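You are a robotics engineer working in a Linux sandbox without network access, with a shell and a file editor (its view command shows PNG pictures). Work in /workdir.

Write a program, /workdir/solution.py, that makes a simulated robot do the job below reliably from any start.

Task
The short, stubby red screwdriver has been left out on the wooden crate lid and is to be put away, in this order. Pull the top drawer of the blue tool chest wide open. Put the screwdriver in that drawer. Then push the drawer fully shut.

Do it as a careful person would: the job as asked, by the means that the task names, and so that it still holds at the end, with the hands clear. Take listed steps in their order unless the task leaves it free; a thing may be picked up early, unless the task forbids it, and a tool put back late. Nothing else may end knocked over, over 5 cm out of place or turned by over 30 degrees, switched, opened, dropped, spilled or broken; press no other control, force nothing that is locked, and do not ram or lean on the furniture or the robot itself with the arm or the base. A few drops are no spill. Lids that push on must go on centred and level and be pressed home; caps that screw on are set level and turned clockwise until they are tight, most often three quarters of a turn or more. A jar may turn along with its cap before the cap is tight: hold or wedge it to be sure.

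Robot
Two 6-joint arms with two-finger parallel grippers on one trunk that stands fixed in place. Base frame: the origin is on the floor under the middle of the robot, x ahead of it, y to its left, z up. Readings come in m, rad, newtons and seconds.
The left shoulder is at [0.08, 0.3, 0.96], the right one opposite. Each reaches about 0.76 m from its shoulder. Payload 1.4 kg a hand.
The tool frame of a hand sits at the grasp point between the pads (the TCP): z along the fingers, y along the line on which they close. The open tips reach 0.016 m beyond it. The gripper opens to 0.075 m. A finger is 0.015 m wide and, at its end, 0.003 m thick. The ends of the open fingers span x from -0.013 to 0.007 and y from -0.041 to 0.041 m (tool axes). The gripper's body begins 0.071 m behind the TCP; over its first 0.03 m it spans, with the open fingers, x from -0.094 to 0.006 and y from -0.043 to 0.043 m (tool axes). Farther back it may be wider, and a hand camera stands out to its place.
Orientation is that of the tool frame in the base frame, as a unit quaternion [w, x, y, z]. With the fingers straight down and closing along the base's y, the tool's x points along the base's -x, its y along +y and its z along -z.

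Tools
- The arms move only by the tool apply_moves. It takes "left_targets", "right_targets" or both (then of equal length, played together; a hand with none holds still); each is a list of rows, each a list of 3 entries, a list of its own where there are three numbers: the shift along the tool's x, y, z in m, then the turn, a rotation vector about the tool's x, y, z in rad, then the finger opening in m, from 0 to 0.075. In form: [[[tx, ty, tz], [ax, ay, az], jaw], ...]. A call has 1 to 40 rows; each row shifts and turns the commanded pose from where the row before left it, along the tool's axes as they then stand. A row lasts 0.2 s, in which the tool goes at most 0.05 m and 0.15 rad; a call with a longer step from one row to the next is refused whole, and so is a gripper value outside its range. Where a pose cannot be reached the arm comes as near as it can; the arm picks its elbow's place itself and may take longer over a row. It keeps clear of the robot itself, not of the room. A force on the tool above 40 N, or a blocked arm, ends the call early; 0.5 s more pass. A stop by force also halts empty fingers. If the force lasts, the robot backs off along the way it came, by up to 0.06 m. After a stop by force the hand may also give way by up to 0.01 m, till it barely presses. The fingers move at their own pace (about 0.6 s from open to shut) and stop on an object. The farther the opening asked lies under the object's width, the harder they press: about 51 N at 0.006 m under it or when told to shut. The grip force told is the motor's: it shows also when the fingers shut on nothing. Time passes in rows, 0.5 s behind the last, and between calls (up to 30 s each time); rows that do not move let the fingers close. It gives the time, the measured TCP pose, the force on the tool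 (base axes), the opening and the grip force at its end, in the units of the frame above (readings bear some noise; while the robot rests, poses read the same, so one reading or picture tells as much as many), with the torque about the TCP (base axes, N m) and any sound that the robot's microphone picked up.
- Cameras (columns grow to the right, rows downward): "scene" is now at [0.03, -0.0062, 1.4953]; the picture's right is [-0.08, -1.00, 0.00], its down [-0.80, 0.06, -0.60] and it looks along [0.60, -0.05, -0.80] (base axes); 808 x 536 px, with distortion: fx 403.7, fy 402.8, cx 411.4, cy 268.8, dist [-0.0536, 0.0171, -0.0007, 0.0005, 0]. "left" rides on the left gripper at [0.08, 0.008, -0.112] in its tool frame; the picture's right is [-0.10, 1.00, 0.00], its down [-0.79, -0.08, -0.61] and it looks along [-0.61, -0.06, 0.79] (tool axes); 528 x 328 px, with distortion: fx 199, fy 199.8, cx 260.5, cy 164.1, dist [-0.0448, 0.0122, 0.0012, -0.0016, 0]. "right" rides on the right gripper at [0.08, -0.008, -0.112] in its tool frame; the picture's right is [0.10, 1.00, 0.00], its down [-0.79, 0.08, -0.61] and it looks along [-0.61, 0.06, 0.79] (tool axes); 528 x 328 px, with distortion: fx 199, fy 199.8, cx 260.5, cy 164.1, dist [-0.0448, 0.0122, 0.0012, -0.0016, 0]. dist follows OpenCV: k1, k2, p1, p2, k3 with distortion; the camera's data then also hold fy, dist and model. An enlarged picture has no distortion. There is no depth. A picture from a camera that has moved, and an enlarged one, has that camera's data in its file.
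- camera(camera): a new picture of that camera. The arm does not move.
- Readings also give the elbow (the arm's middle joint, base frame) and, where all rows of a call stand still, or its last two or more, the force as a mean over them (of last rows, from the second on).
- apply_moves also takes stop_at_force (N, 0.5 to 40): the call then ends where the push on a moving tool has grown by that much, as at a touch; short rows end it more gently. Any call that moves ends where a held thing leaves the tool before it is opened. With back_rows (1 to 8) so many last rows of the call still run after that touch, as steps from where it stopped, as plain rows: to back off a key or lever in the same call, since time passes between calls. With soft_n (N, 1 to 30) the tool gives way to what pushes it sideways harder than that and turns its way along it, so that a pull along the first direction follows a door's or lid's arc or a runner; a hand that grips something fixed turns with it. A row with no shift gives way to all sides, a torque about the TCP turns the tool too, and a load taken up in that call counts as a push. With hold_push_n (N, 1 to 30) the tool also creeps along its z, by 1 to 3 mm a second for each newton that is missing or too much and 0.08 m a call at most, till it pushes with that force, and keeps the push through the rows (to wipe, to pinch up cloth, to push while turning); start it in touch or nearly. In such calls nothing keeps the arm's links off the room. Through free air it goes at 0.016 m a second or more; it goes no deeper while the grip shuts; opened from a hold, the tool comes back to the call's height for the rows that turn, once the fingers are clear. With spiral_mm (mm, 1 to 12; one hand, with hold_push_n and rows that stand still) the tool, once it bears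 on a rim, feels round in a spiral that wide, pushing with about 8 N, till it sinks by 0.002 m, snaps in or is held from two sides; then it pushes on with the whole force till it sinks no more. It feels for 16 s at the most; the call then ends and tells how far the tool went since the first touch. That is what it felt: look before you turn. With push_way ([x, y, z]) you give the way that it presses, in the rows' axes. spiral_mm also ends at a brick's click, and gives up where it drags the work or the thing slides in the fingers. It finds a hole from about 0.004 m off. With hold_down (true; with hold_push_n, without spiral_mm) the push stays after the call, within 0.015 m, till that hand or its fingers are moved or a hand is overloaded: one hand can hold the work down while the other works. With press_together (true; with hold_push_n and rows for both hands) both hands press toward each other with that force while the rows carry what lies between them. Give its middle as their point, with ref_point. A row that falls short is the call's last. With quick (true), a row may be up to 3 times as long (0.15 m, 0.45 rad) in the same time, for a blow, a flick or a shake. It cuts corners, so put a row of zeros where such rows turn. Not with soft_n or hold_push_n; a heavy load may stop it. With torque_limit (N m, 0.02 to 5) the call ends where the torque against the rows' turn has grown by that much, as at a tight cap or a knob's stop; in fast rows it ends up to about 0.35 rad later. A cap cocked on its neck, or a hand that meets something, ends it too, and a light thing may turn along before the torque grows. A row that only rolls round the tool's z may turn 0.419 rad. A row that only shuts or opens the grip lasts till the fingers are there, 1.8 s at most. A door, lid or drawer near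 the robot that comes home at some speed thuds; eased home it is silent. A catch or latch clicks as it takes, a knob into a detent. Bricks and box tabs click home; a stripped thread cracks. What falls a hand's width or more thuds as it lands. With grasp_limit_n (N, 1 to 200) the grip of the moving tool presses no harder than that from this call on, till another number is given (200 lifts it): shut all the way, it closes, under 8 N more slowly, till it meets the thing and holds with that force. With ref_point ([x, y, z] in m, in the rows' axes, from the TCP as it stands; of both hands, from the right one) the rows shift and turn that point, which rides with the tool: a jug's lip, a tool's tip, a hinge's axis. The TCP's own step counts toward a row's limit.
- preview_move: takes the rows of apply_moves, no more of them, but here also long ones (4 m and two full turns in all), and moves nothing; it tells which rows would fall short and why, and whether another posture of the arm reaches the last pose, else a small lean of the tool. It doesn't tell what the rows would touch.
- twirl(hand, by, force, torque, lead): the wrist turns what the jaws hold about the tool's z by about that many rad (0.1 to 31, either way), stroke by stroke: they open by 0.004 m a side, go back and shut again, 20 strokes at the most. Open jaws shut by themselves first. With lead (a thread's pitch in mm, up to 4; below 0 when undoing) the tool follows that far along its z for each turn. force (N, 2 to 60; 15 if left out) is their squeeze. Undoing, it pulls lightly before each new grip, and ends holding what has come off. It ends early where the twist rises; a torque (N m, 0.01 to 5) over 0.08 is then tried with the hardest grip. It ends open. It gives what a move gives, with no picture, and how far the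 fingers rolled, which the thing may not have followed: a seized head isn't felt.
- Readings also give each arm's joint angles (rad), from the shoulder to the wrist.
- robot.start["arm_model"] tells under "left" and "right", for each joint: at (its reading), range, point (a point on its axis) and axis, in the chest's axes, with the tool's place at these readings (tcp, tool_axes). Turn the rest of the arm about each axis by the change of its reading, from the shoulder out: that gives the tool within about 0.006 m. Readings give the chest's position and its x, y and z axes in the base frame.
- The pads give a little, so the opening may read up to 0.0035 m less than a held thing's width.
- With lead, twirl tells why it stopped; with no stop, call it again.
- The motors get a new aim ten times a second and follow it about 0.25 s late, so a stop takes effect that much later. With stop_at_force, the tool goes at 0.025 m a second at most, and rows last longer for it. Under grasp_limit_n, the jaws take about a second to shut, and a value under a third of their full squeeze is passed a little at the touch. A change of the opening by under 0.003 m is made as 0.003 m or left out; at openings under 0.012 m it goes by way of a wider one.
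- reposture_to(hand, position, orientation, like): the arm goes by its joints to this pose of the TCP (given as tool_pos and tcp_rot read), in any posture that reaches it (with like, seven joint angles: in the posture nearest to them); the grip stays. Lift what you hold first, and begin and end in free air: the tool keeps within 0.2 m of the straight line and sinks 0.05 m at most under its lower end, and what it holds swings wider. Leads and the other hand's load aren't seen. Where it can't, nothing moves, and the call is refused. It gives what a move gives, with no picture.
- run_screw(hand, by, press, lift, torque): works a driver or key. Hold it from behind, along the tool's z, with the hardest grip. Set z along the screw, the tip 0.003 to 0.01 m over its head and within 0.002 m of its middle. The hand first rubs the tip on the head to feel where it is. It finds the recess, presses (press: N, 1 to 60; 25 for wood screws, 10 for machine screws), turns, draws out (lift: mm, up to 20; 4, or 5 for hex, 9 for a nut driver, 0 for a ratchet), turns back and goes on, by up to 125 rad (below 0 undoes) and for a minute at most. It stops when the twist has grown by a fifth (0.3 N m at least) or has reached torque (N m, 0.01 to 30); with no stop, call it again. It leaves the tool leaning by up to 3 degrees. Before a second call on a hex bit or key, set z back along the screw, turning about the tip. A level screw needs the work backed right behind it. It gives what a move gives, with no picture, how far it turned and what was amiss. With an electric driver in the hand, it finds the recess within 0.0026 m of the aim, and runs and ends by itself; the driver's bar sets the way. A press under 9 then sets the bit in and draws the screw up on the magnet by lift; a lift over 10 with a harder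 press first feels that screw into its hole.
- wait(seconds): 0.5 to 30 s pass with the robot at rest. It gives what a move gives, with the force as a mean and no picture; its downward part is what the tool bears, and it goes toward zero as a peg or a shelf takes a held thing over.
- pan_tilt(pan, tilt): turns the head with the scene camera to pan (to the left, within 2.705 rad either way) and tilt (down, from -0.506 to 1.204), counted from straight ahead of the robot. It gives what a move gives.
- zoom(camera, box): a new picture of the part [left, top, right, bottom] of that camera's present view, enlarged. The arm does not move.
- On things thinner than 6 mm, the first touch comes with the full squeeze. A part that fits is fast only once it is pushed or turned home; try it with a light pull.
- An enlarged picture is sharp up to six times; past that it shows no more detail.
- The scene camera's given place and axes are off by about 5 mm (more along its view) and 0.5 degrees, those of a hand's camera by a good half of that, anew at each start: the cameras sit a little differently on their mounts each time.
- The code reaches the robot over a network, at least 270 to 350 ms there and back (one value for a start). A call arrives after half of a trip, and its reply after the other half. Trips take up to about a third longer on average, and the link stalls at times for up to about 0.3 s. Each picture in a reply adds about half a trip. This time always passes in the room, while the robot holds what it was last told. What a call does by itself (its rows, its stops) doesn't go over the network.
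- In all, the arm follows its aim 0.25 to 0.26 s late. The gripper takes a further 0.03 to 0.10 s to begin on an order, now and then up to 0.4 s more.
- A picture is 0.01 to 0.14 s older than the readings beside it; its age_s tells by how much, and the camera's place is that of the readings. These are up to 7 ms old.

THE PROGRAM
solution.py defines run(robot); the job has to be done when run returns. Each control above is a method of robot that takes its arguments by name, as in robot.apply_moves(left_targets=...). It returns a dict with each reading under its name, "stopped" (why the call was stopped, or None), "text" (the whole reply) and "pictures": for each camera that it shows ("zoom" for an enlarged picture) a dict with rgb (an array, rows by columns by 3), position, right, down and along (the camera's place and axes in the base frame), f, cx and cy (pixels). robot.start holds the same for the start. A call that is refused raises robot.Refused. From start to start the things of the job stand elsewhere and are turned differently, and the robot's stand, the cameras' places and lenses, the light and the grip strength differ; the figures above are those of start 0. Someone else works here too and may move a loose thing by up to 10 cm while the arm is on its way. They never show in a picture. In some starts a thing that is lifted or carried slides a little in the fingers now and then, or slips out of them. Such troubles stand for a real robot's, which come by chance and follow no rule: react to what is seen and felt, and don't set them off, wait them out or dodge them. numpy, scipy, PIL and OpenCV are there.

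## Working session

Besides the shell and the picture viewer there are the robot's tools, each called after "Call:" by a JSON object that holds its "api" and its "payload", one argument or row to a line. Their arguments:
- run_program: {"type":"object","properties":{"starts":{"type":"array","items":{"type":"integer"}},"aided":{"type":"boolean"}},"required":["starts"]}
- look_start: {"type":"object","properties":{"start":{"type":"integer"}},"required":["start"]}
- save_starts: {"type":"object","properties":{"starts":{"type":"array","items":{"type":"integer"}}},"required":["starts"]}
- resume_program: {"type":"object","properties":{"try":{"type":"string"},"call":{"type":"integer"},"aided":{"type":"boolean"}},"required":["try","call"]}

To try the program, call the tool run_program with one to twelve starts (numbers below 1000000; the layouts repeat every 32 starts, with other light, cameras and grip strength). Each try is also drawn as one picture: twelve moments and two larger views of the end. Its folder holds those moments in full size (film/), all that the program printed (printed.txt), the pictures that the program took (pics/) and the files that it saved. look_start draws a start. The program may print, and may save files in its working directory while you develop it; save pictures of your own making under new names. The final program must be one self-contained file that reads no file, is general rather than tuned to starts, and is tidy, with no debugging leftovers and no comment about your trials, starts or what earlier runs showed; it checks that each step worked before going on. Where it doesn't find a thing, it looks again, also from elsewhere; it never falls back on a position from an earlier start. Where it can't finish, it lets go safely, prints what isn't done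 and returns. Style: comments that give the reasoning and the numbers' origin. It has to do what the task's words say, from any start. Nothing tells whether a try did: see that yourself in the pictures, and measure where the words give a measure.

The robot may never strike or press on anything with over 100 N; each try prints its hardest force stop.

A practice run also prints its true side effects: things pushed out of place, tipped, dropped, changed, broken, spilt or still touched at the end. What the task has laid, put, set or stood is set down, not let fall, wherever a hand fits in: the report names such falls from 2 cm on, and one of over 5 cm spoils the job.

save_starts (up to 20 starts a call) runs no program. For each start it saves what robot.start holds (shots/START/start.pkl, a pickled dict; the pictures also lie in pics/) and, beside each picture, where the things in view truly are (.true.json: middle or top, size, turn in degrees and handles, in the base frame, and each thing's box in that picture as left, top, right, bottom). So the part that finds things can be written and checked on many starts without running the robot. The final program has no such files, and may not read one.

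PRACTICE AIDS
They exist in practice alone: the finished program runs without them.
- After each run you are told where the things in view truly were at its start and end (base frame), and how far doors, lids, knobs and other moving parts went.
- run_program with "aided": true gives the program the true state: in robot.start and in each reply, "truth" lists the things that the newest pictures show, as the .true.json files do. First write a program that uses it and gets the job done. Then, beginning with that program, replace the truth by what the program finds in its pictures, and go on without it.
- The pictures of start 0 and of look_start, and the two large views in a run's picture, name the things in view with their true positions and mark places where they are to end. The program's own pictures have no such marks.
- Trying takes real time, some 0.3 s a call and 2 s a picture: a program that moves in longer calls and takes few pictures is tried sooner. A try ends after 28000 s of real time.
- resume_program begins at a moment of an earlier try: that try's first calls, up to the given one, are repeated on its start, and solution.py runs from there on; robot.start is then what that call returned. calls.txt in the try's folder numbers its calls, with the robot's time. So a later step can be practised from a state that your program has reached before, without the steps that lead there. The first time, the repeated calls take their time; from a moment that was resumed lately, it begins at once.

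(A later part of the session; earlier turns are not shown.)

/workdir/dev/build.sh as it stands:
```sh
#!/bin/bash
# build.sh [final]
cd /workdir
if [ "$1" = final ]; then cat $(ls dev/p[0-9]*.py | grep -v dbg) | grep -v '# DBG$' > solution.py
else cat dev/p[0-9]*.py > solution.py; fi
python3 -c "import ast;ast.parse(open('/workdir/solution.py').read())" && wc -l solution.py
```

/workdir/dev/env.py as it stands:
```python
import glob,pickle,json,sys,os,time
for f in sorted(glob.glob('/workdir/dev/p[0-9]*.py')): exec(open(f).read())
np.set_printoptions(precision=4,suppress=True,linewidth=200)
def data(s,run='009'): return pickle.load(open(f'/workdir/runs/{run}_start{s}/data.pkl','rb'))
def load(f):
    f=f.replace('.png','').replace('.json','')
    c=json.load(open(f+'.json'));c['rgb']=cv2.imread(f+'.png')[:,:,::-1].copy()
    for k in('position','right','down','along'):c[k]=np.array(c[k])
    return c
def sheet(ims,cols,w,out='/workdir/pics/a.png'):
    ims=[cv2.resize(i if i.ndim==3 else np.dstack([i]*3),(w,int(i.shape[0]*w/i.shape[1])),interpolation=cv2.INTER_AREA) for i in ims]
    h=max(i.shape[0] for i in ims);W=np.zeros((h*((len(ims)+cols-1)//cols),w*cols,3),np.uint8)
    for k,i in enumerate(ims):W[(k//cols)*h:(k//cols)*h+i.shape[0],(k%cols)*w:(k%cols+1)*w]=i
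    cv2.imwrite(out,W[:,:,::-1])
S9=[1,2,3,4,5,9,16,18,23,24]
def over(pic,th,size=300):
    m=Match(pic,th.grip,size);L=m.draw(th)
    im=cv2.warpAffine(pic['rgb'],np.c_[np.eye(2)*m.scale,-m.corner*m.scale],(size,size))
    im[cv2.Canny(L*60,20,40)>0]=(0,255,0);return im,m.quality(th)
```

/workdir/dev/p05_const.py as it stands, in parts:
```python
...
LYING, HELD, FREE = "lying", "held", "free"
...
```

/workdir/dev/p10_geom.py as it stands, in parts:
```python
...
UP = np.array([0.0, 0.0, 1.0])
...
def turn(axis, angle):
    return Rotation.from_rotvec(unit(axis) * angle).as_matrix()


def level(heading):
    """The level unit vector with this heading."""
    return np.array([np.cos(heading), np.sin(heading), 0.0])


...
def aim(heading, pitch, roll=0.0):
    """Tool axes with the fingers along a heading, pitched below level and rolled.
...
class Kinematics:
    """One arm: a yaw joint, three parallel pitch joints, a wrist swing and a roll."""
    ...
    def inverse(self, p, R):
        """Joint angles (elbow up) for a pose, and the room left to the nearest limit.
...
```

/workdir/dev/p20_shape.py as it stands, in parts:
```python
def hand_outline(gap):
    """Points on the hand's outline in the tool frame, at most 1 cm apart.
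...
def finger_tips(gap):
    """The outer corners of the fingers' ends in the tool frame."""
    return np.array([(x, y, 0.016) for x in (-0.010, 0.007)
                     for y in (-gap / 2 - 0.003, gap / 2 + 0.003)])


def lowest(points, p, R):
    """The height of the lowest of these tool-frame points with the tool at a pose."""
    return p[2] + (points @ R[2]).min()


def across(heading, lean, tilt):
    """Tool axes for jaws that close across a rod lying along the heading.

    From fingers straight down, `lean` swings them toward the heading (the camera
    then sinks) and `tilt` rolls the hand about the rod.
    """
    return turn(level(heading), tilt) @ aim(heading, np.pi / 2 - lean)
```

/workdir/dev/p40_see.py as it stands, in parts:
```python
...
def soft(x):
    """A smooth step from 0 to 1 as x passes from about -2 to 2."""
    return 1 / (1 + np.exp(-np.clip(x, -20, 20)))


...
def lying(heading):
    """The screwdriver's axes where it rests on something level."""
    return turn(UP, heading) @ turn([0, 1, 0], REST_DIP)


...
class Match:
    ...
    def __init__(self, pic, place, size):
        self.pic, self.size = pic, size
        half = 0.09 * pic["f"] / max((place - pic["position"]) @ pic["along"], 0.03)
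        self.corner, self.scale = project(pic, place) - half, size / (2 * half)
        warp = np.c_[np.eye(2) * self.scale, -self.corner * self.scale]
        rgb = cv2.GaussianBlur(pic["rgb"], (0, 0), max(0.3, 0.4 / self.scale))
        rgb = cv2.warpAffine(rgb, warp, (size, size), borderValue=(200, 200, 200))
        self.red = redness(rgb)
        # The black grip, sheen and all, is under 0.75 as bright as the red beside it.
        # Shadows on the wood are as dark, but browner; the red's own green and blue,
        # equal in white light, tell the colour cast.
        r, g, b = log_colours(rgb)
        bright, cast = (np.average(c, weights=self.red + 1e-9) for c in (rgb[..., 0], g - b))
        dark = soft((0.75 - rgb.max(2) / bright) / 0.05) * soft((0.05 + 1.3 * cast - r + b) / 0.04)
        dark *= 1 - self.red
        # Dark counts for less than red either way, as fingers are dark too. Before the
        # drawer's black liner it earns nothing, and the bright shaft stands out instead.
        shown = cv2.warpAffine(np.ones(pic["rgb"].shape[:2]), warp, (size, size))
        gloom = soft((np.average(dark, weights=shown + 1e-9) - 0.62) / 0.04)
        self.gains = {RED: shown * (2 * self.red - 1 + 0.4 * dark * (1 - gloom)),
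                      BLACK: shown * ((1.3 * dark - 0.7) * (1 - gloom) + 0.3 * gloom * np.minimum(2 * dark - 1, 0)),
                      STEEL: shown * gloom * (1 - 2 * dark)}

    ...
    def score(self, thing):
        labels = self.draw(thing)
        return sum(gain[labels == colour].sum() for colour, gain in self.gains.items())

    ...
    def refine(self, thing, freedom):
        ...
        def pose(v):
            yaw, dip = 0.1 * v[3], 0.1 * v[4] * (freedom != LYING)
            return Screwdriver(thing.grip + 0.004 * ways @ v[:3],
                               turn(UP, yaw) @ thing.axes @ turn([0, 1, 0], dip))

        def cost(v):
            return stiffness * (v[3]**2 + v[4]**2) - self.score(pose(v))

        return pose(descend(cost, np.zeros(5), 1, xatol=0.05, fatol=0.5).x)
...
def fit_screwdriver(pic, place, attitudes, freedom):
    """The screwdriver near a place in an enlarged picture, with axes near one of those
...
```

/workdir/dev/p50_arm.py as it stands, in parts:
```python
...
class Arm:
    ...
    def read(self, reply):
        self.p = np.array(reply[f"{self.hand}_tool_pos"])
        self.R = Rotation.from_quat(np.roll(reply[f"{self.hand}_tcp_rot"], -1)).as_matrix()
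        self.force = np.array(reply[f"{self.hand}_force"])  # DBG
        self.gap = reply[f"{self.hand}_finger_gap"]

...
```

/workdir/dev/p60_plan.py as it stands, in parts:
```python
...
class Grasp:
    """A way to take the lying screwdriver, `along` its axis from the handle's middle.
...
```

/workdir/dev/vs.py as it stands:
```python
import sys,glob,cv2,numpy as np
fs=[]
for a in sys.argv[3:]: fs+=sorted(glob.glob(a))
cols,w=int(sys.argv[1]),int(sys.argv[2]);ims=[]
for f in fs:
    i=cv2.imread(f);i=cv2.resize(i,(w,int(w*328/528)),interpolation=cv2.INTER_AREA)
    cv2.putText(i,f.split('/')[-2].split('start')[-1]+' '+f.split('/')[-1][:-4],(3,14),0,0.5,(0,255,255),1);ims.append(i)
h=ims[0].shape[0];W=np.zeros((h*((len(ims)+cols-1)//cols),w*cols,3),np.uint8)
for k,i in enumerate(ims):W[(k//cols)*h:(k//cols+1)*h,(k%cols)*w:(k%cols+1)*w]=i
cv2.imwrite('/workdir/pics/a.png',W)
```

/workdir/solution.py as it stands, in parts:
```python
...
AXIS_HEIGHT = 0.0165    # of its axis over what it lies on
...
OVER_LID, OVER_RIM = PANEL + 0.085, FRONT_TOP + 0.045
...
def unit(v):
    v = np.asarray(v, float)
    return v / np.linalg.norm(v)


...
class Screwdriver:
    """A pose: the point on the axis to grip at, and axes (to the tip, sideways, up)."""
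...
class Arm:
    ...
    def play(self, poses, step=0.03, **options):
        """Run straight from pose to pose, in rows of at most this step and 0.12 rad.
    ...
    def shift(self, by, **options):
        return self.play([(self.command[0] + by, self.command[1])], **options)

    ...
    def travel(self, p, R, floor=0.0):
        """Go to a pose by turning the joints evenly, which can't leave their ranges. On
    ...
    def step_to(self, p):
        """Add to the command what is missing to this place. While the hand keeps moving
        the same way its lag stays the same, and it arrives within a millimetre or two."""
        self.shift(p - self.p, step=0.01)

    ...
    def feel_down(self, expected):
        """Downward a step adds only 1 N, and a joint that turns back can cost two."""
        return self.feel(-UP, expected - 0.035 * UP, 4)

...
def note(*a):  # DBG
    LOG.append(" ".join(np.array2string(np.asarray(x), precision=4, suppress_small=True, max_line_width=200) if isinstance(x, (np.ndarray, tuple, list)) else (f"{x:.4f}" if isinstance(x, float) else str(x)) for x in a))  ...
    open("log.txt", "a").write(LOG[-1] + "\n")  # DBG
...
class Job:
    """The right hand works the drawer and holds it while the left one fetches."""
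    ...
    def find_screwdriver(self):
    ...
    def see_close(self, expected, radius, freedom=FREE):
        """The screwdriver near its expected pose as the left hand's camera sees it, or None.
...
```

```bash
cd /workdir; python3 - <<'EOF'
s=open('dev/p40_see.py').read()
s=s.replace('''        # Shadows on the wood are as dark, but browner; the red's own green and blue,
        # equal in white light, tell the colour cast.
''','''        # Shadows on the wood are as dark, but browner; the red's own green and blue,
        # equal in white light, tell the colour cast. The press is as dark too, but green:
        # log G/R is 0.2 there and under 0.05 on the grip.
''')
s=s.replace("        dark *= 1 - self.red\n","        dark *= (1 - self.red) * soft((0.11 - g + r) / 0.02)\n")
s=s.replace('''            return stiffness * (v[3]**2 + v[4]**2) - self.score(pose(v))
''','''            tried = pose(v)
            # What lies on the lid can't seem steeper than its rest and the camera's error.
            steep = max(abs(tried.axes[2, 0]) - 0.18, 0) * (freedom != HELD)
            return stiffness * (v[3]**2 + v[4]**2 + 2000 * steep) - self.score(tried)
''')
open('dev/p40_see.py','w').write(s)
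EOF
cat > dev/t29.py <<'EOF'
exec(open('/workdir/dev/env.py').read())
items=pickle.load(open('/workdir/pics/lidpics.pkl','rb'))
ims=[];errs=[]
for n,f,last,old in items:
    pic=pickle.load(open(f,'rb'))
    ax=lying(np.radians(last[1]))
    r=fit_screwdriver(pic,last[0],[turn(UP,a)@ax for a in (0,-.4,.4)],FREE)
    if r is None: print(n,'None, old',old);ims.append(cv2.resize(pic['rgb'],(300,300)));continue
    d=None if old is None else (r.grip-old[0])*1000
    if d is None or np.linalg.norm(d)>2.5 or 'start26' in n:
        im,q=over(pic,r);ims.append(im);print(n,r.grip,'vs old',d,'head %.0f dip %.0f q %.2f'%(np.degrees(r.heading),np.degrees(np.arcsin(r.axes[2,0])),q),old and old[1])
sheet(ims,7,260)
EOF
time python3 dev/t29.py
```

```text
010_start1 v036 [0.699  0.3875 0.8212] vs old [-2.3365 -0.3984  1.2593] head 12 dip -7 q 0.83 [10.6656 -7.1159]
010_start1 v046 [0.6998 0.393  0.8198] vs old None head 12 dip -7 q 0.91 None
010_start1 v053 [0.6991 0.3876 0.8212] vs old [-2.4563 -0.8089  1.1764] head 11 dip -8 q 0.84 [12.9227 -7.2542]
011_start23 v050 [0.6804 0.3825 0.8225] vs old None head -167 dip -8 q 0.77 None
012_start12 v043 [0.6338 0.2609 0.8136] vs old [-1.7644 -1.4594  2.1075] head 70 dip -8 q 0.55 [70.6889 -7.8298]
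012_start5 v037 [0.6935 0.42   0.8118] vs old [-1.6978  0.3319  2.0487] head -163 dip -8 q 0.72 [-163.7941   -5.2192]
013_start21 v039 [0.7945 0.4463 0.8165] vs old [-2.7441  0.6155  0.9208] head -71 dip -5 q 0.64 [-71.  -6.]
013_start25 v041 [0.6338 0.4355 0.8143] vs old [-0.8748  0.8021  2.9281] head -45 dip -10 q 0.83 [-43. -22.]
013_start26 v040 [0.7895 0.4719 0.8237] vs old [ 49.6994   1.3011 -30.5736] head 170 dip -8 q 0.69 [166. -47.]
013_start26 v043 [0.7912 0.4714 0.8271] vs old None head 170 dip -8 q 0.71 None
013_start26 v049 [0.7902 0.4725 0.8241] vs old [ 37.331   -1.3215 -25.6873] head 171 dip -7 q 0.75 [165. -44.]
013_start26 v072 [0.7929 0.4708 0.8238] vs old [ 30.133    5.6869 -13.328 ] head 171 dip -8 q 0.62 [136. -39.]
013_start26 v081 [0.7892 0.4725 0.8246] vs old [ 28.1497   2.815  -20.0412] head 174 dip -7 q 0.75 [165. -38.]
013_start26 v102 [0.7921 0.4724 0.824 ] vs old [ 33.3326   8.9895 -12.9443] head 174 dip -8 q 0.58 [130. -38.]
013_start26 v111 [0.7892 0.4686 0.8245] vs old [ 22.9677  -0.6357 -16.956 ] head 155 dip -6 q 0.68 [148. -32.]
013_start26 v131 [0.7896 0.4675 0.8236] vs old [ 23.9475   0.3329 -13.1337] head 153 dip -7 q 0.64 [128. -37.]
013_start26 v140 [0.791  0.4599 0.8245] vs old [ 65.7056 -25.5226 -37.0366] head 136 dip -7 q 0.67 [130. -48.]
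013_start26 v146 [0.793  0.4584 0.8242] vs old [ 66.6463 -27.1521 -37.4952] head 135 dip -9 q 0.67 [132. -48.]
013_start26 v152 [0.7926 0.4582 0.8241] vs old [ 67.195  -28.4035 -38.2313] head 136 dip -7 q 0.68 [132. -48.]
013_start26 v158 [0.792  0.46   0.8241] vs old [ 77.9141 -11.1588 -40.7662] head 139 dip -6 q 0.66 [126. -44.]
real	0m44.560s
user	0m40.443s
sys	0m0.808s
```

View /workdir/pics/a.png

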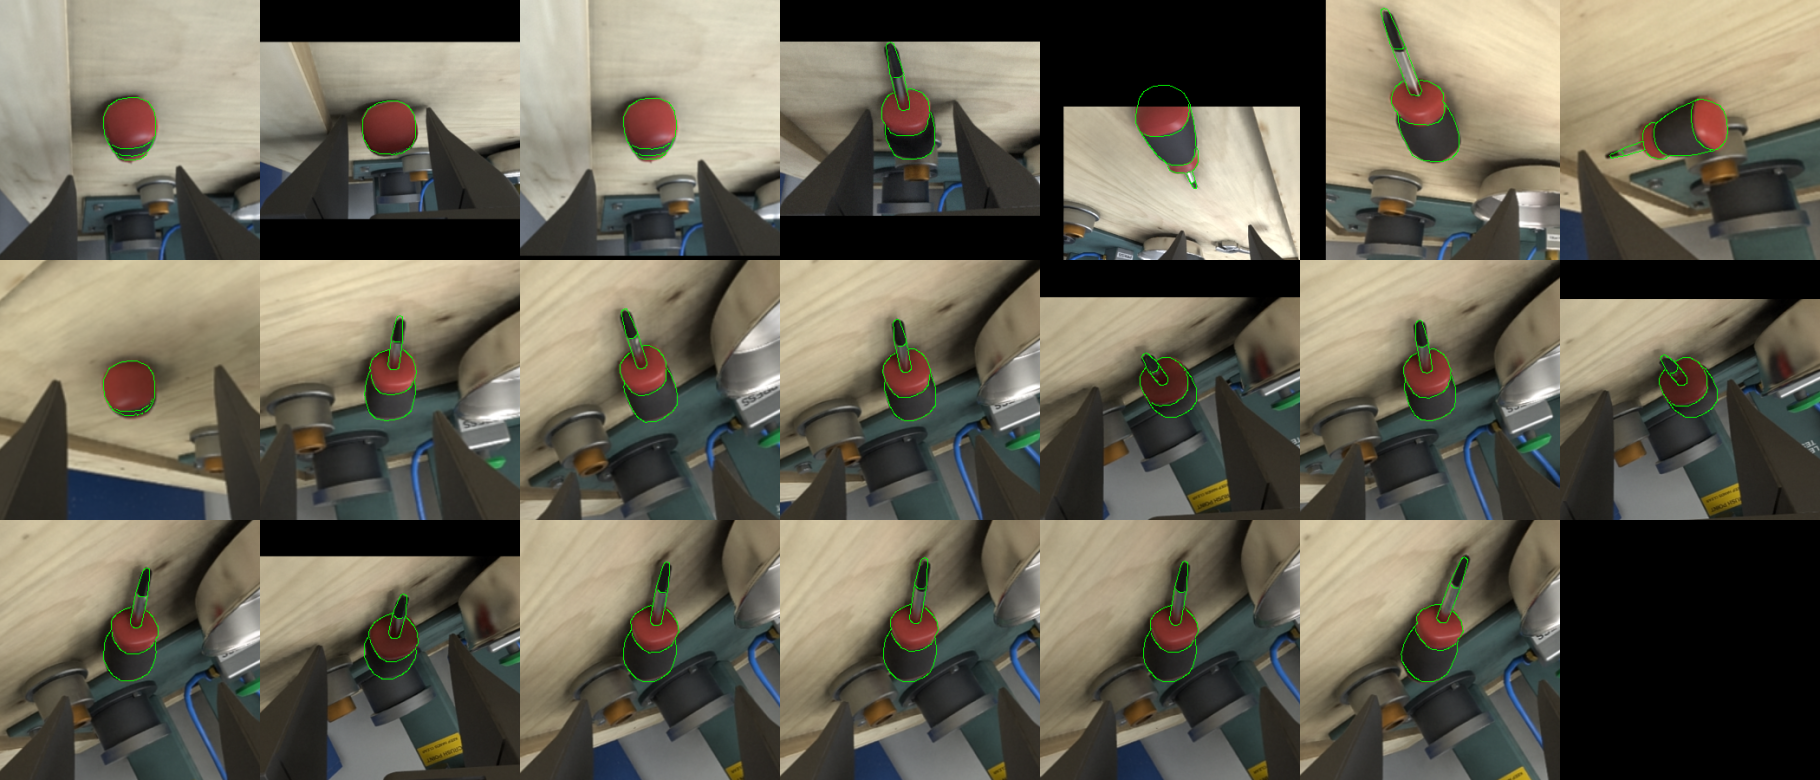

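```bash
cd /workdir; sed -i 's/abs(tried.axes\[2, 0\]) - 0.18/abs(tried.axes[2, 0]) - 0.22/' dev/p40_see.py; cat > dev/t30.py <<'EOF'
exec(open('/workdir/dev/env.py').read())
st=pickle.load(open('/workdir/shots/0/start.pkl','rb'))
K=Kinematics(st,'left');print(K.base,K.shoulder,K.lengths,K.range)
for gap in (0.012,0.03,0.05):
  for pitch in (15,20,25,30,35,40,45,50):
    R=aim(.2,np.radians(pitch),np.pi/2)
    tip=np.array([-.0015,-np.sign(R[2,1])*(gap/2+.003),.016])
    ok=[]
    for r in np.arange(.6,.85,.001):
        p=np.array([*K.base[:2],.833])+r*level(.2)-R@tip
        if K.inverse(p,R)[1]>0: ok.append(r)
    o=hand_outline(gap)
    print(gap,pitch,'reach %.3f'%max(ok),'body %.3f'%(lowest(o[o[:,2]<-.03],p,R)-.8),'cam %.3f'%(lowest(o[o[:,0]>.03],p,R)-.8))
EOF
python3 dev/t30.py
```

```text
[0.0598 0.3    0.9192] [ 0.02   -0.0001  0.0409] [0.264  0.2522 0.074 ] [[-2.5831  3.0194]
 [-1.5359  2.0595]
 [ 0.0349  3.0543]
 [-1.5359  1.5359]
 [ 0.0349  3.1067]
 [-2.0595  2.0595]]
0.012 15 reach 0.777 body 0.019 cam 0.056
0.012 20 reach 0.771 body 0.027 cam 0.067
0.012 25 reach 0.763 body 0.035 cam 0.077
0.012 30 reach 0.752 body 0.043 cam 0.087
0.012 35 reach 0.738 body 0.047 cam 0.096
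0.012 40 reach 0.723 body 0.051 cam 0.105
0.012 45 reach 0.705 body 0.055 cam 0.114
0.012 50 reach 0.686 body 0.059 cam 0.121
0.03 15 reach 0.775 body 0.028 cam 0.065
0.03 20 reach 0.768 body 0.033 cam 0.075
0.03 25 reach 0.759 body 0.038 cam 0.085
0.03 30 reach 0.747 body 0.043 cam 0.094
0.03 35 reach 0.733 body 0.047 cam 0.104
0.03 40 reach 0.716 body 0.051 cam 0.112
0.03 45 reach 0.698 body 0.055 cam 0.120
0.03 50 reach 0.679 body 0.059 cam 0.127
0.05 15 reach 0.773 body 0.028 cam 0.074
0.05 20 reach 0.765 body 0.033 cam 0.084
0.05 25 reach 0.755 body 0.038 cam 0.094
0.05 30 reach 0.742 body 0.043 cam 0.103
0.05 35 reach 0.726 body 0.047 cam 0.112
0.05 40 reach 0.709 body 0.051 cam 0.120
0.05 45 reach 0.690 body 0.055 cam 0.127
0.05 50 reach 0.670 body 0.059 cam 0.134
```

```bash
cd /workdir; dev/build.sh; cat > dev/x_drag.py <<'EOF'


def plan_stroke(kinematics, thing, top_pitch=25):
    out = unit((thing.grip - kinematics.base) * [1, 1, 0])
    for beyond, pitch in ((0.008, 25), (0.008, 20), (0.004, 20), (0.004, 15), (0, 15), (-0.005, 15), (-0.01, 15)):
        R = aim(np.arctan2(out[1], out[0]), np.radians(pitch), np.pi / 2)
        tip = np.array([-0.0015, -np.sign(R[2, 1]) * 0.012, 0.016])
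        p = thing.grip + AXIS_HEIGHT * UP + beyond * out - R @ tip
        if kinematics.inverse(p, R)[1] > 0.03:
            note("stroke", beyond, pitch)
            return p, R, out


def drag(job, thing):
    arm = job.left
    p, R, out = plan_stroke(arm.kinematics, thing)
    arm.jaw = 0.018
    arm.travel(p + 0.05 * UP - 0.04 * out, R, OVER_LID)
    thing = job.see_close(thing, 0.05)
    if thing is None:
        return None
    p, R, out = plan_stroke(arm.kinematics, thing)
    arm.play([(p + 0.03 * UP - 0.015 * out, R)], step=0.01)
    arm.step_to(p + 0.02 * UP - 0.005 * out)
    arm.step_to(p + 0.01 * UP)
    touched = arm.feel_down(p)
    note("touch", touched, np.round((arm.p - p) * 1000, 1))
    job.see_close(thing, 0.05)
    for k in range(5):
        arm.shift(-0.012 * out, step=0.004)
        if k in (1, 4):
            job.see_close(Screwdriver(thing.grip - 0.008 * k * out, thing.axes), 0.05)
    arm.shift(0.05 * UP, step=0.01)
    return job.see_close(Screwdriver(thing.grip - 0.03 * out, thing.axes), 0.07)


def run(robot):
    job = Job(robot)
    for _ in range(2):
        thing = job.find_screwdriver()
        after = drag(job, thing)
        if after:
            print("moved", after.grip - thing.grip, np.degrees([thing.heading, after.heading]))
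            break
EOF
cat dev/x_drag.py >> solution.py
```

```text
1070 solution.py
```

Call:
{"api": "run_program", "payload": {
  "starts": [13,14,21,26]
}}

```text
start 13: the program ran to its end; ended at 42 s after 32 calls; force stops 0; side effects: none; picture: runs/014_start13/film.png
truly, at the start (base frame, m): top tool chest drawer middle [0.961, -0.26, 0.872], slid to 0.0 (shut 0.0, open 0.375); stubby screwdriver middle [0.7, 0.32, 0.816], turned 8.0 degrees
truly, at the end (base frame, m): top tool chest drawer middle [0.961, -0.26, 0.872], slid to 0.0 (shut 0.0, open 0.375); stubby screwdriver middle [0.674, 0.323, 0.816], turned 11.0 degrees; bronze bush middle [0.85, 0.4, 0.832], slid to 0.0 (shut 0.0, open 0.012); rod gland middle [0.85, 0.4, 0.815], turned -90.0 degrees; steel parts dish middle [0.78, 0.62, 0.821], turned -90.0 degrees; press ram middle [1.0, 0.4, 1.016], slid to -0.0 (shut 0.0, open 0.06); press button middle [0.977, 0.545, 0.869], slid to -0.0 (shut 0.0, open 0.006); adjustable spanner middle [0.64, 0.75, 0.808], turned -65.0 degrees
truly, parts that move: top tool chest drawer slides from 0 (shut) to 375 (open) mm: 0 at the start, 0 to 0 on the way, 0 at the end; bronze bush slides from 0 (shut) to 12 (open) mm: 0 at the start, 0 to 0 on the way, 0 at the end; press ram slides from 0 (shut) to 60 (open) mm: -0 at the start, -0 to -0 on the way, -0 at the end; press button slides from 0 (shut) to 6 (open) mm: -0 at the start, -0 to -0 on the way, -0 at the end
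moved [-0.02762746  0.00517584  0.00739548] [8.40128382 4.8903096 ]

start 14: the program ran to its end; ended at 44 s after 30 calls; force stops 0; side effects: none; picture: runs/014_start14/film.png
truly, at the start (base frame, m): top tool chest drawer middle [0.961, -0.26, 0.872], slid to 0.0 (shut 0.0, open 0.375); stubby screwdriver middle [0.65, 0.422, 0.816], turned 103.0 degrees
truly, at the end (base frame, m): top tool chest drawer middle [0.961, -0.26, 0.872], slid to 0.0 (shut 0.0, open 0.375); stubby screwdriver middle [0.625, 0.419, 0.814], turned 103.0 degrees; steel parts dish middle [0.78, 0.551, 0.821], turned -90.0 degrees; bronze bush middle [0.85, 0.4, 0.832], slid to 0.0 (shut 0.0, open 0.012); rod gland middle [0.85, 0.4, 0.815], turned -90.0 degrees; adjustable spanner middle [0.64, 0.681, 0.808], turned -65.0 degrees; pressure switch middle [0.82, 0.671, 0.83], turned -90.0 degrees; press button middle [0.977, 0.545, 0.869], slid to -0.0 (shut 0.0, open 0.006); press ram middle [1.0, 0.4, 1.016], slid to -0.0 (shut 0.0, open 0.06)
truly, parts that move: top tool chest drawer slides from 0 (shut) to 375 (open) mm: 0 at the start, 0 to 0 on the way, 0 at the end; bronze bush slides from 0 (shut) to 12 (open) mm: 0 at the start, 0 to 0 on the way, 0 at the end; press button slides from 0 (shut) to 6 (open) mm: -0 at the start, -0 to -0 on the way, -0 at the end; press ram slides from 0 (shut) to 60 (open) mm: -0 at the start, -0 to -0 on the way, -0 at the end
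moved [-0.00896352  0.00401729 -0.00738246] [101.3982891   97.08467098]

start 21: the program ran to its end; ended at 43 s after 32 calls; force stops 0; side effects: none; picture: runs/014_start21/film.png
truly, at the start (base frame, m): top tool chest drawer middle [0.961, -0.21, 0.872], slid to 0.0 (shut 0.0, open 0.375); stubby screwdriver middle [0.688, 0.38, 0.816], turned -38.0 degrees
truly, at the end (base frame, m): top tool chest drawer middle [0.961, -0.21, 0.872], slid to 0.0 (shut 0.0, open 0.375); stubby screwdriver middle [0.676, 0.383, 0.816], turned -26.0 degrees; bronze bush middle [0.85, 0.45, 0.832], slid to 0.0 (shut 0.0, open 0.012); rod gland middle [0.85, 0.45, 0.815], turned -90.0 degrees; steel parts dish middle [0.812, 0.63, 0.821], turned -90.0 degrees; adjustable spanner middle [0.672, 0.76, 0.808], turned -65.0 degrees; press ram middle [1.0, 0.45, 1.016], slid to -0.0 (shut 0.0, open 0.06); press button middle [0.977, 0.595, 0.869], slid to -0.0 (shut 0.0, open 0.006); pressure switch middle [0.852, 0.75, 0.83], turned -90.0 degrees
truly, parts that move: top tool chest drawer slides from 0 (shut) to 375 (open) mm: 0 at the start, 0 to 0 on the way, 0 at the end; bronze bush slides from 0 (shut) to 12 (open) mm: 0 at the start, 0 to 0 on the way, 0 at the end; press ram slides from 0 (shut) to 60 (open) mm: -0 at the start, -0 to -0 on the way, -0 at the end; press button slides from 0 (shut) to 6 (open) mm: -0 at the start, -0 to -0 on the way, -0 at the end
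moved [-0.00042086 -0.00043112 -0.00522982] [-37.44080514 -25.10336019]

start 26: the program ran to its end; ended at 43 s after 31 calls; force stops 0; side effects: none; picture: runs/014_start26/film.png
truly, at the start (base frame, m): top tool chest drawer middle [0.911, -0.26, 0.872], slid to 0.0 (shut 0.0, open 0.375); bronze bush middle [0.8, 0.4, 0.832], slid to 0.0 (shut 0.0, open 0.012); rod gland middle [0.8, 0.4, 0.815], turned -90.0 degrees; nut driver middle [0.835, -0.262, 0.975], turned -91.0 degrees
truly, at the end (base frame, m): top tool chest drawer middle [0.911, -0.26, 0.872], slid to 0.0 (shut 0.0, open 0.375); stubby screwdriver middle [0.683, 0.46, 0.816], turned 171.0 degrees; bronze bush middle [0.8, 0.4, 0.832], slid to 0.0 (shut 0.0, open 0.012); rod gland middle [0.8, 0.4, 0.815], turned -90.0 degrees; steel parts dish middle [0.783, 0.58, 0.821], turned -90.0 degrees; press button middle [0.927, 0.545, 0.869], slid to -0.0 (shut 0.0, open 0.006); pressure switch middle [0.823, 0.7, 0.83], turned -90.0 degrees; press ram middle [0.95, 0.4, 1.016], slid to -0.0 (shut 0.0, open 0.06); brass blanking cap middle [0.935, 0.67, 0.868], turned -90.0 degrees; pressure knob middle [1.03, 0.617, 0.986], turned to 0.0 degrees (shut 0.0, open 270.0); nut driver middle [0.835, -0.262, 0.975], turned -91.0 degrees; leak test key middle [1.083, 0.538, 0.985], slid to -0.0 (shut 0.0, open 0.002)
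truly, parts that move: top tool chest drawer slides from 0 (shut) to 375 (open) mm: 0 at the start, 0 to 0 on the way, 0 at the end; bronze bush slides from 0 (shut) to 12 (open) mm: 0 at the start, 0 to 0 on the way, 0 at the end; press button slides from 0 (shut) to 6 (open) mm: -0 at the start, -0 to -0 on the way, -0 at the end; press ram slides from 0 (shut) to 60 (open) mm: -0 at the start, -0 to -0 on the way, -0 at the end; pressure knob turns from 0 (shut) to 270 (open) degrees: 0 at the start, 0 to 0 on the way, 0 at the end; leak test key slides from 0 (shut) to 2 (open) mm: -0 at the start, -0 to -0 on the way, -0 at the end; air valve turns from 0 (shut) to 90 (open) degrees: -0 at the start, -0 to -0 on the way, -0 at the end
moved [-0.00127303 -0.00126368  0.00976629] [174.61458903 170.93505106]
```

```bash
cd /workdir; for s in 13 14 26; do echo == $s; sed -n '/^touch/,$p;/^hand sees/p' runs/014_start$s/log.txt | uniq | sed 's/  */ /g' | cut -c1-130; done; python3 dev/vs.py 5 360 'runs/014_start13/v*hand.png' 'runs/014_start14/v*hand.png' 'runs/014_start21/v*hand.png' 'runs/014_start26/v*hand.png'
```

```text
== 13
hand sees [0.6763 0.317 0.8239] [-2. 4.2 7.4] [ 4. -7.] 0.7626
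touch True [ 5.1 0.6 -2.9]
hand sees [0.6759 0.3192 0.822 ] [-0.4 2.2 -1.9] [ 3. -5.] 0.6931
 l t31 p [0.6751 0.3183 0.8564] lag [ -9.6 1.7 -13.4] F [ 5.5 -0.8 -0.9] gap 0.0182 
 l t32 p [0.662 0.3189 0.8563] lag [ -8.5 0.8 -13.3] F [ 8.3 -0.1 -2.1] gap 0.0182 
hand sees [0.6617 0.3181 0.8222] [-6.6 1.3 -1.7] [4. 0.] 0.7057
 l t35 p [0.6517 0.3185 0.8572] lag [-10.2 0.8 -14.2] F [ 7. -0.4 -2. ] gap 0.0182 
 l t36 p [0.6401 0.3189 0.8572] lag [-10.6 0.1 -14.2] F [ 4.7 -0.6 0. ] gap 0.0182 
 l t38 p [0.6288 0.3189 0.8577] lag [-11.3 -0.2 -14.7] F [ 6.5 -1. -2.3] gap 0.0182 
hand sees [0.6502 0.316 0.8212] [ 5.9 -0.2 -2.7] [5. 0.] 0.6911
 l t41 p [0.6189 0.3187 0.8877] lag [-1.4 -0. 5.3] F [ 3.7 0.3 -2.9] gap 0.0184 
hand sees [0.6507 0.3181 0.8239] [ 4.4 1.8 -0. ] [ 5. -6.] 0.7250
== 14
hand sees [0.6656 0.3952 0.8077] [14.8 6.8 -8.8] [102. -8.] 0.8033
touch True [4. 0.5 1.3]
hand sees [0.6627 0.3972 0.8146] [-2.9 2. 6.9] [100. -11.] 0.7356
 l t31 p [0.6625 0.3948 0.8441] lag [ -9.5 -0.2 -13.9] F [ 4.8 -0.1 -1. ] gap 0.0181 
 l t32 p [0.6524 0.3917 0.8475] lag [-11.3 1.1 -17.3] F [ 5.3 0. -1.6] gap 0.0181 
hand sees [0.6588 0.3941 0.8134] [1. 0.1 5.7] [100. -7.] 0.7366
 l t36 p [0.6402 0.3906 0.8482] lag [-10.9 0.3 -18. ] F [ 3.7 0. -0.5] gap 0.0181 
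 l t37 p [0.6273 0.3887 0.8483] lag [ -9.9 0.3 -18.1] F [3.1 0.4 0.9] gap 0.0181 
 l t39 p [0.6144 0.3867 0.8442] lag [ -8.8 0.5 -14. ] F [ 2.4 -1.3 0.4] gap 0.0181 
hand sees [0.642 0.3908 0.8087] [7.9 0.6 1. ] [98. -3.] 0.7738
 l t42 p [0.6049 0.3863 0.8729] lag [0.7 0.9 7.3] F [ 2.4 -0.2 -3.1] gap 0.0183 
hand sees [0.6419 0.3923 0.8091] [5.9 1.8 1.4] [97. -8.] 0.7925
== 26
hand sees [0.7154 0.4585 0.8259] [2.1 0.1 9.4] [174. -6.] 0.7985
touch True [ 2.8 1. -2.8]
hand sees [0.7142 0.46 0.8282] [-1.2 1.5 2.3] [175. -4.] 0.7655
 l t31 p [0.7118 0.4586 0.8596] lag [ -9.9 -1.3 -17.5] F [ 9.5 1.1 -2.5] gap 0.0177 
 l t32 p [0.7007 0.4562 0.8587] lag [-10.5 -1.7 -16.6] F [ 6.1 0.8 -0.3] gap 0.0179 
hand sees [0.7105 0.4558 0.826 ] [ 2.9 -0.8 0.1] [172. -6.] 0.7898
 l t35 p [0.6883 0.4537 0.8567] lag [ -9.8 -2. -14.6] F [ 5.4 0.7 -0.1] gap 0.0179 
 l t37 p [0.6744 0.4516 0.8525] lag [ -7.5 -2.8 -10.4] F [ 6.2 1.4 -1. ] gap 0.0179 
 l t38 p [0.658 0.4486 0.8395] lag [-2.8 -2.6 2.6] F [ 4.9 0.9 -3.6] gap 0.0179 
hand sees [0.7104 0.4554 0.8268] [26.2 4.4 0.9] [171. -6.] 0.7383
 l t42 p [0.6548 0.4474 0.8829] lag [ 0.4 -1.4 9.2] F [ 1.3 0.4 -2.5] gap 0.0179 
hand sees [0.712 0.4571 0.8263] [25.8 5.7 0.3] [171. -5.] 0.7817
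```

View /workdir/pics/a.png

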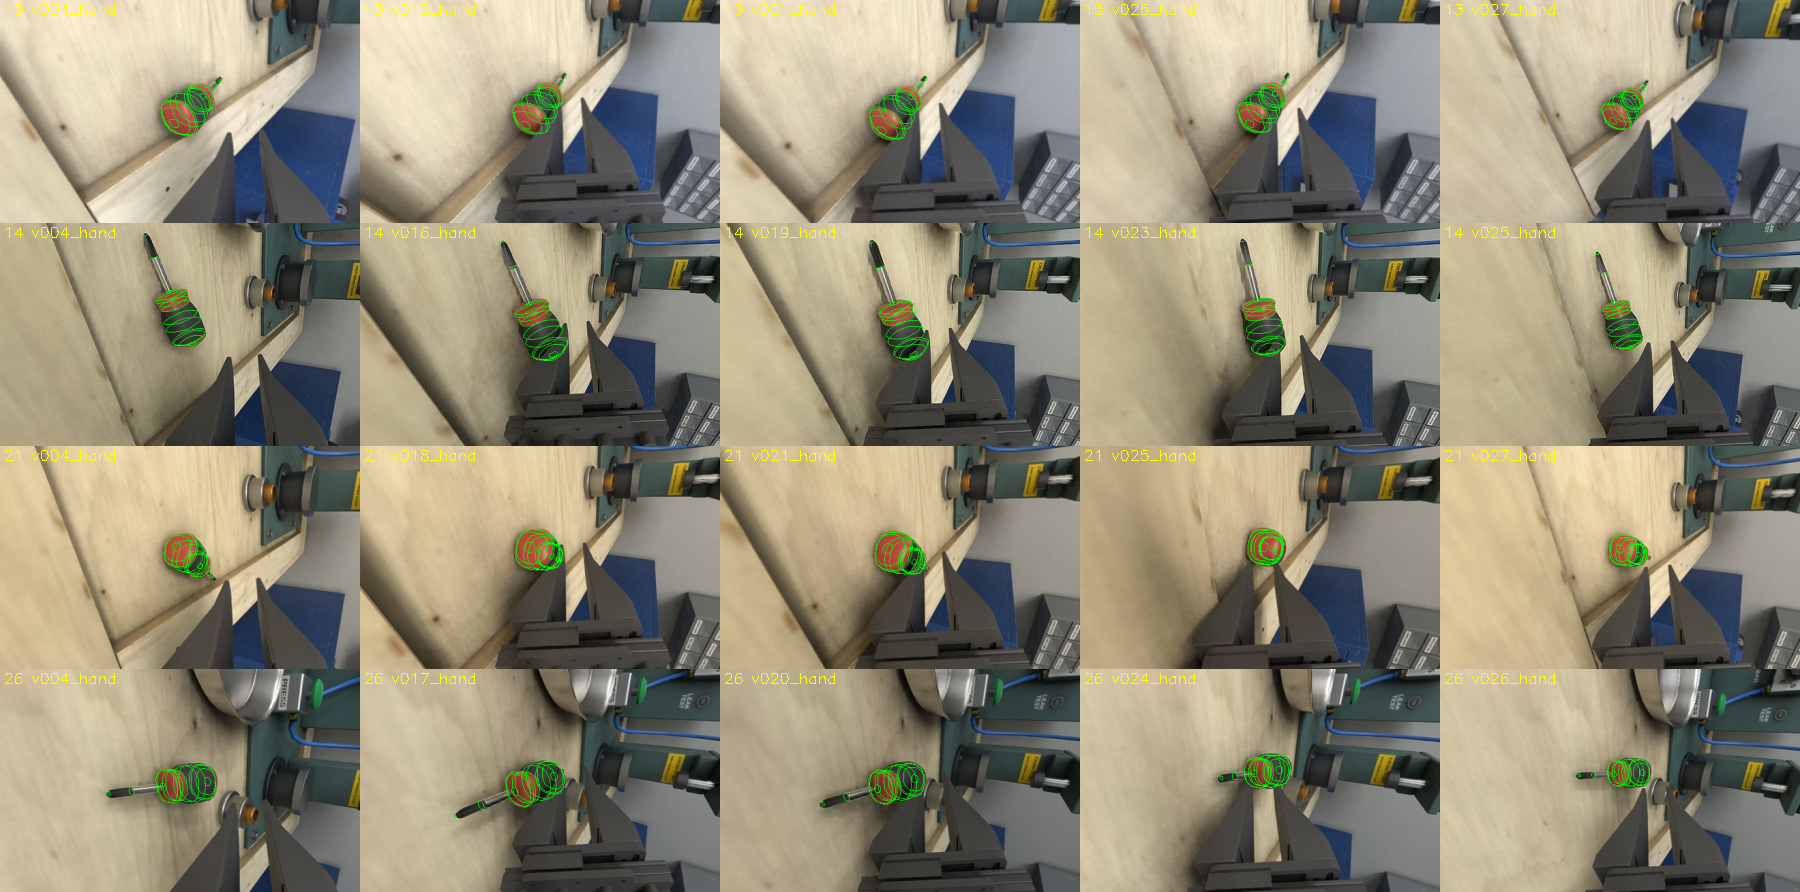

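```bash
cd /workdir; cat > dev/t31.py <<'EOF'
exec(open('/workdir/dev/env.py').read())
st=pickle.load(open('/workdir/shots/0/start.pkl','rb'))
K=Kinematics(st,'left')
base=np.array([*K.base[:2],.8165]);out=level(.2)
def maxr(phi,along,tmax,clearmin=.015):
    best=(0,)
    th=Screwdriver(base+.7*out,lying(.2+np.radians(phi)))
    for flip,skew,lean,tilt in product((0,180),(-30,-15,0,15,30),range(-70,71,10),range(-tmax,tmax+1,5)):
        g=Grasp(th,*np.radians([flip,skew,lean,tilt]),along)
        if g.R[:,2]@out<.65: continue
        gap=g.gap if along<.03 else .03
        o=hand_outline(gap);body=o[o[:,2]<-.03]
        t=g.p+(.8-lowest(finger_tips(gap),g.p,g.R))*UP
        c=lowest(body,t,g.R)-.8
        if c<clearmin: continue
        r=max(best[0],.66)
        if K.inverse(t+(r-.7)*out,g.R)[1]<0.01: continue
        while K.inverse(t+(r+.002-.7)*out,g.R)[1]>0.01: r+=.002
        if r>best[0]: best=(r,flip,skew,lean,tilt,round(c*1000))
    return '%.3f'%best[0]+str(best[1:]).ljust(26)
for phi in (0,20,40,60,90,120,150,180,-30,-60,-90,-120,-150):
    print('%4d'%phi,'h35',maxr(phi,-.006 if abs(phi)<90 else .012,35),'h45',maxr(phi,-.006 if abs(phi)<90 else .012,45),'h55',maxr(phi,-.006 if abs(phi)<90 else .012,55),'shaft70',maxr(phi,.04 if abs(phi)<=90 else .055,70))
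EOF
time python3 dev/t31.py
```

```text
   0 h35 0.736(0, -30, 50, 35, 17)       h45 0.736(0, -30, 50, 35, 17)       h55 0.736(0, -30, 50, 35, 17)       shaft70 0.684(0, -30, 50, 30, 15)      
  20 h35 0.738(0, 15, 50, -35, 17)       h45 0.738(0, 15, 50, -35, 17)       h55 0.738(0, 15, 50, -35, 17)       shaft70 0.686(0, 15, 50, -30, 15)      
  40 h35 0.736(0, 0, 50, -35, 17)        h45 0.736(0, 0, 50, -35, 17)        h55 0.738(0, 30, 20, -50, 17)       shaft70 0.696(0, 30, 20, -50, 17)      
  60 h35 0.734(0, -30, 50, -35, 17)      h45 0.734(0, -30, 50, -35, 17)      h55 0.738(0, 15, 20, -50, 17)       shaft70 0.708(0, 15, 20, -50, 17)      
  90 h35 0.718(0, -30, 50, -35, 17)      h45 0.726(0, -30, 30, -45, 19)      h55 0.736(0, -15, 20, -50, 17)      shaft70 0.730(180, 15, 20, 50, 17)     
 120 h35 0.738(180, 30, 50, 35, 17)      h45 0.738(180, 30, 50, 35, 17)      h55 0.742(180, -15, 20, 50, 17)     shaft70 0.758(180, -15, 20, 50, 17)    
 150 h35 0.742(180, -15, 50, 35, 17)     h45 0.742(180, -15, 50, 35, 17)     h55 0.742(180, -15, 50, 35, 17)     shaft70 0.772(0, -30, 0, -50, 18)      
 180 h35 0.742(180, -30, 50, 35, 17)     h45 0.742(180, -30, 50, 35, 17)     h55 0.742(180, -30, 50, 35, 17)     shaft70 0.778(180, -30, 50, 30, 15)    
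 -30 h35 0.736(0, -15, 50, 35, 17)       h45 0.736(0, -15, 50, 35, 17)       h55 0.736(0, -15, 50, 35, 17)       shaft70 0.688(0, -30, 30, 45, 19)      
 -60 h35 0.734(0, 15, 50, 35, 17)        h45 0.734(0, 15, 50, 35, 17)        h55 0.738(0, -15, 20, 50, 17)       shaft70 0.708(0, -30, 20, 50, 17)      
 -90 h35 0.718(0, 30, 50, 35, 17)        h45 0.726(0, -30, -10, 45, 16)      h55 0.736(0, 15, 20, 50, 17)        shaft70 0.730(180, -15, 20, -50, 17)   
-120 h35 0.738(180, -30, 50, -35, 17)    h45 0.738(180, -30, 50, -35, 17)    h55 0.742(180, 15, 20, -50, 17)     shaft70 0.758(180, 15, 20, -50, 17)    
-150 h35 0.742(180, 0, 50, -35, 17)      h45 0.742(180, 0, 50, -35, 17)      h55 0.742(180, 0, 50, -35, 17)      shaft70 0.772(0, 30, 0, 50, 18)        
real	0m44.232s
user	0m44.327s
sys	0m0.073s
```

```bash
cd /workdir; cat > dev/t31.py <<'EOF'
exec(open('/workdir/dev/env.py').read())
st=pickle.load(open('/workdir/shots/0/start.pkl','rb'))
K=Kinematics(st,'left')
base=np.array([*K.base[:2],.8165]);out=level(.2)
O={g:hand_outline(g) for g in (.06,.03)}
def maxr(phi,along,tmax,slope=.08):
    best=(0,)
    th=Screwdriver(base+.7*out,lying(.2+np.radians(phi)))
    for flip,skew,lean,tilt in product((0,180),(-30,-15,0,15,30),range(-70,71,5),range(-tmax,tmax+1,5)):
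        R=across(th.heading+np.radians(flip+skew),np.radians(lean),np.radians(tilt))
        if R[:,2]@out<.7: continue
        g=Grasp(th,*np.radians([flip,skew,lean,tilt]),along)
        gap=.06 if along<.03 else .03
        o=O[gap];body=o[o[:,2]<-.03]
        t=g.p+(.8-lowest(finger_tips(gap),g.p,g.R))*UP
        c=(t[2]+body@g.R[2]-.8-slope*(.016-body[:,2])).min()
        if c<0: continue
        r=max(best[0],.66)
        if K.inverse(t+(r-.7)*out,g.R)[1]<0.01: continue
        while K.inverse(t+(r+.002-.7)*out,g.R)[1]>0.01: r+=.002
        if r>best[0]: best=(r,flip,skew,lean,tilt,round(c*1000))
    return '%.3f'%best[0]+str(best[1:]).ljust(26)
for phi in (0,20,40,60,75,90,120,150,180):
    print('%4d'%phi,'h35',maxr(phi,-.008 if abs(phi)<90 else .012,35),'h45',maxr(phi,-.008 if abs(phi)<90 else .012,45),'h55',maxr(phi,-.008 if abs(phi)<90 else .012,55),'shaft70',maxr(phi,.04 if abs(phi)<=90 else .055,70))
EOF
time python3 dev/t31.py
```

```text
   0 h35 0.738(0, -30, 50, 35, 12)       h45 0.762(0, -30, 55, 45, 2)        h55 0.766(0, -30, 55, 50, 1)        shaft70 0.708(0, -30, 50, 50, 0)       
  20 h35 0.740(0, 15, 50, -35, 12)       h45 0.764(0, 15, 55, -45, 2)        h55 0.772(0, 30, 45, -55, 2)        shaft70 0.720(0, 30, 45, -55, 2)       
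  40 h35 0.738(0, 0, 50, -35, 12)        h45 0.762(0, 0, 55, -45, 2)         h55 0.770(0, 0, 55, -50, 1)         shaft70 0.730(180, 30, 0, 65, 1)       
  60 h35 0.734(0, -30, 50, -35, 12)      h45 0.760(0, -15, 55, -45, 2)       h55 0.768(0, -15, 55, -50, 1)       shaft70 0.742(0, 30, 15, -65, 0)       
  75 h35 0.732(0, -30, 50, -35, 12)      h45 0.758(0, -30, 55, -45, 2)       h55 0.766(0, -30, 55, -50, 1)       shaft70 0.750(0, 15, 10, -65, 0)       
  90 h35 0.718(0, -30, 50, -35, 12)      h45 0.744(0, -30, 50, -45, 6)       h55 0.766(0, -30, 45, -55, 2)       shaft70 0.762(0, 15, 0, -65, 1)        
 120 h35 0.738(180, 30, 50, 35, 12)      h45 0.762(180, 15, 55, 45, 2)       h55 0.770(180, 0, 45, 55, 2)        shaft70 0.790(0, -30, 15, -65, 0)      
 150 h35 0.742(180, -15, 50, 35, 12)     h45 0.766(180, -15, 55, 45, 2)      h55 0.774(180, -30, 45, 55, 2)      shaft70 0.808(180, -30, 35, 60, 1)     
 180 h35 0.744(180, -30, 50, 35, 12)     h45 0.766(180, -30, 55, 45, 2)      h55 0.772(180, -30, 55, 50, 1)      shaft70 0.802(180, -30, 50, 50, 0)     
real	0m19.604s
user	0m19.713s
sys	0m0.064s
```

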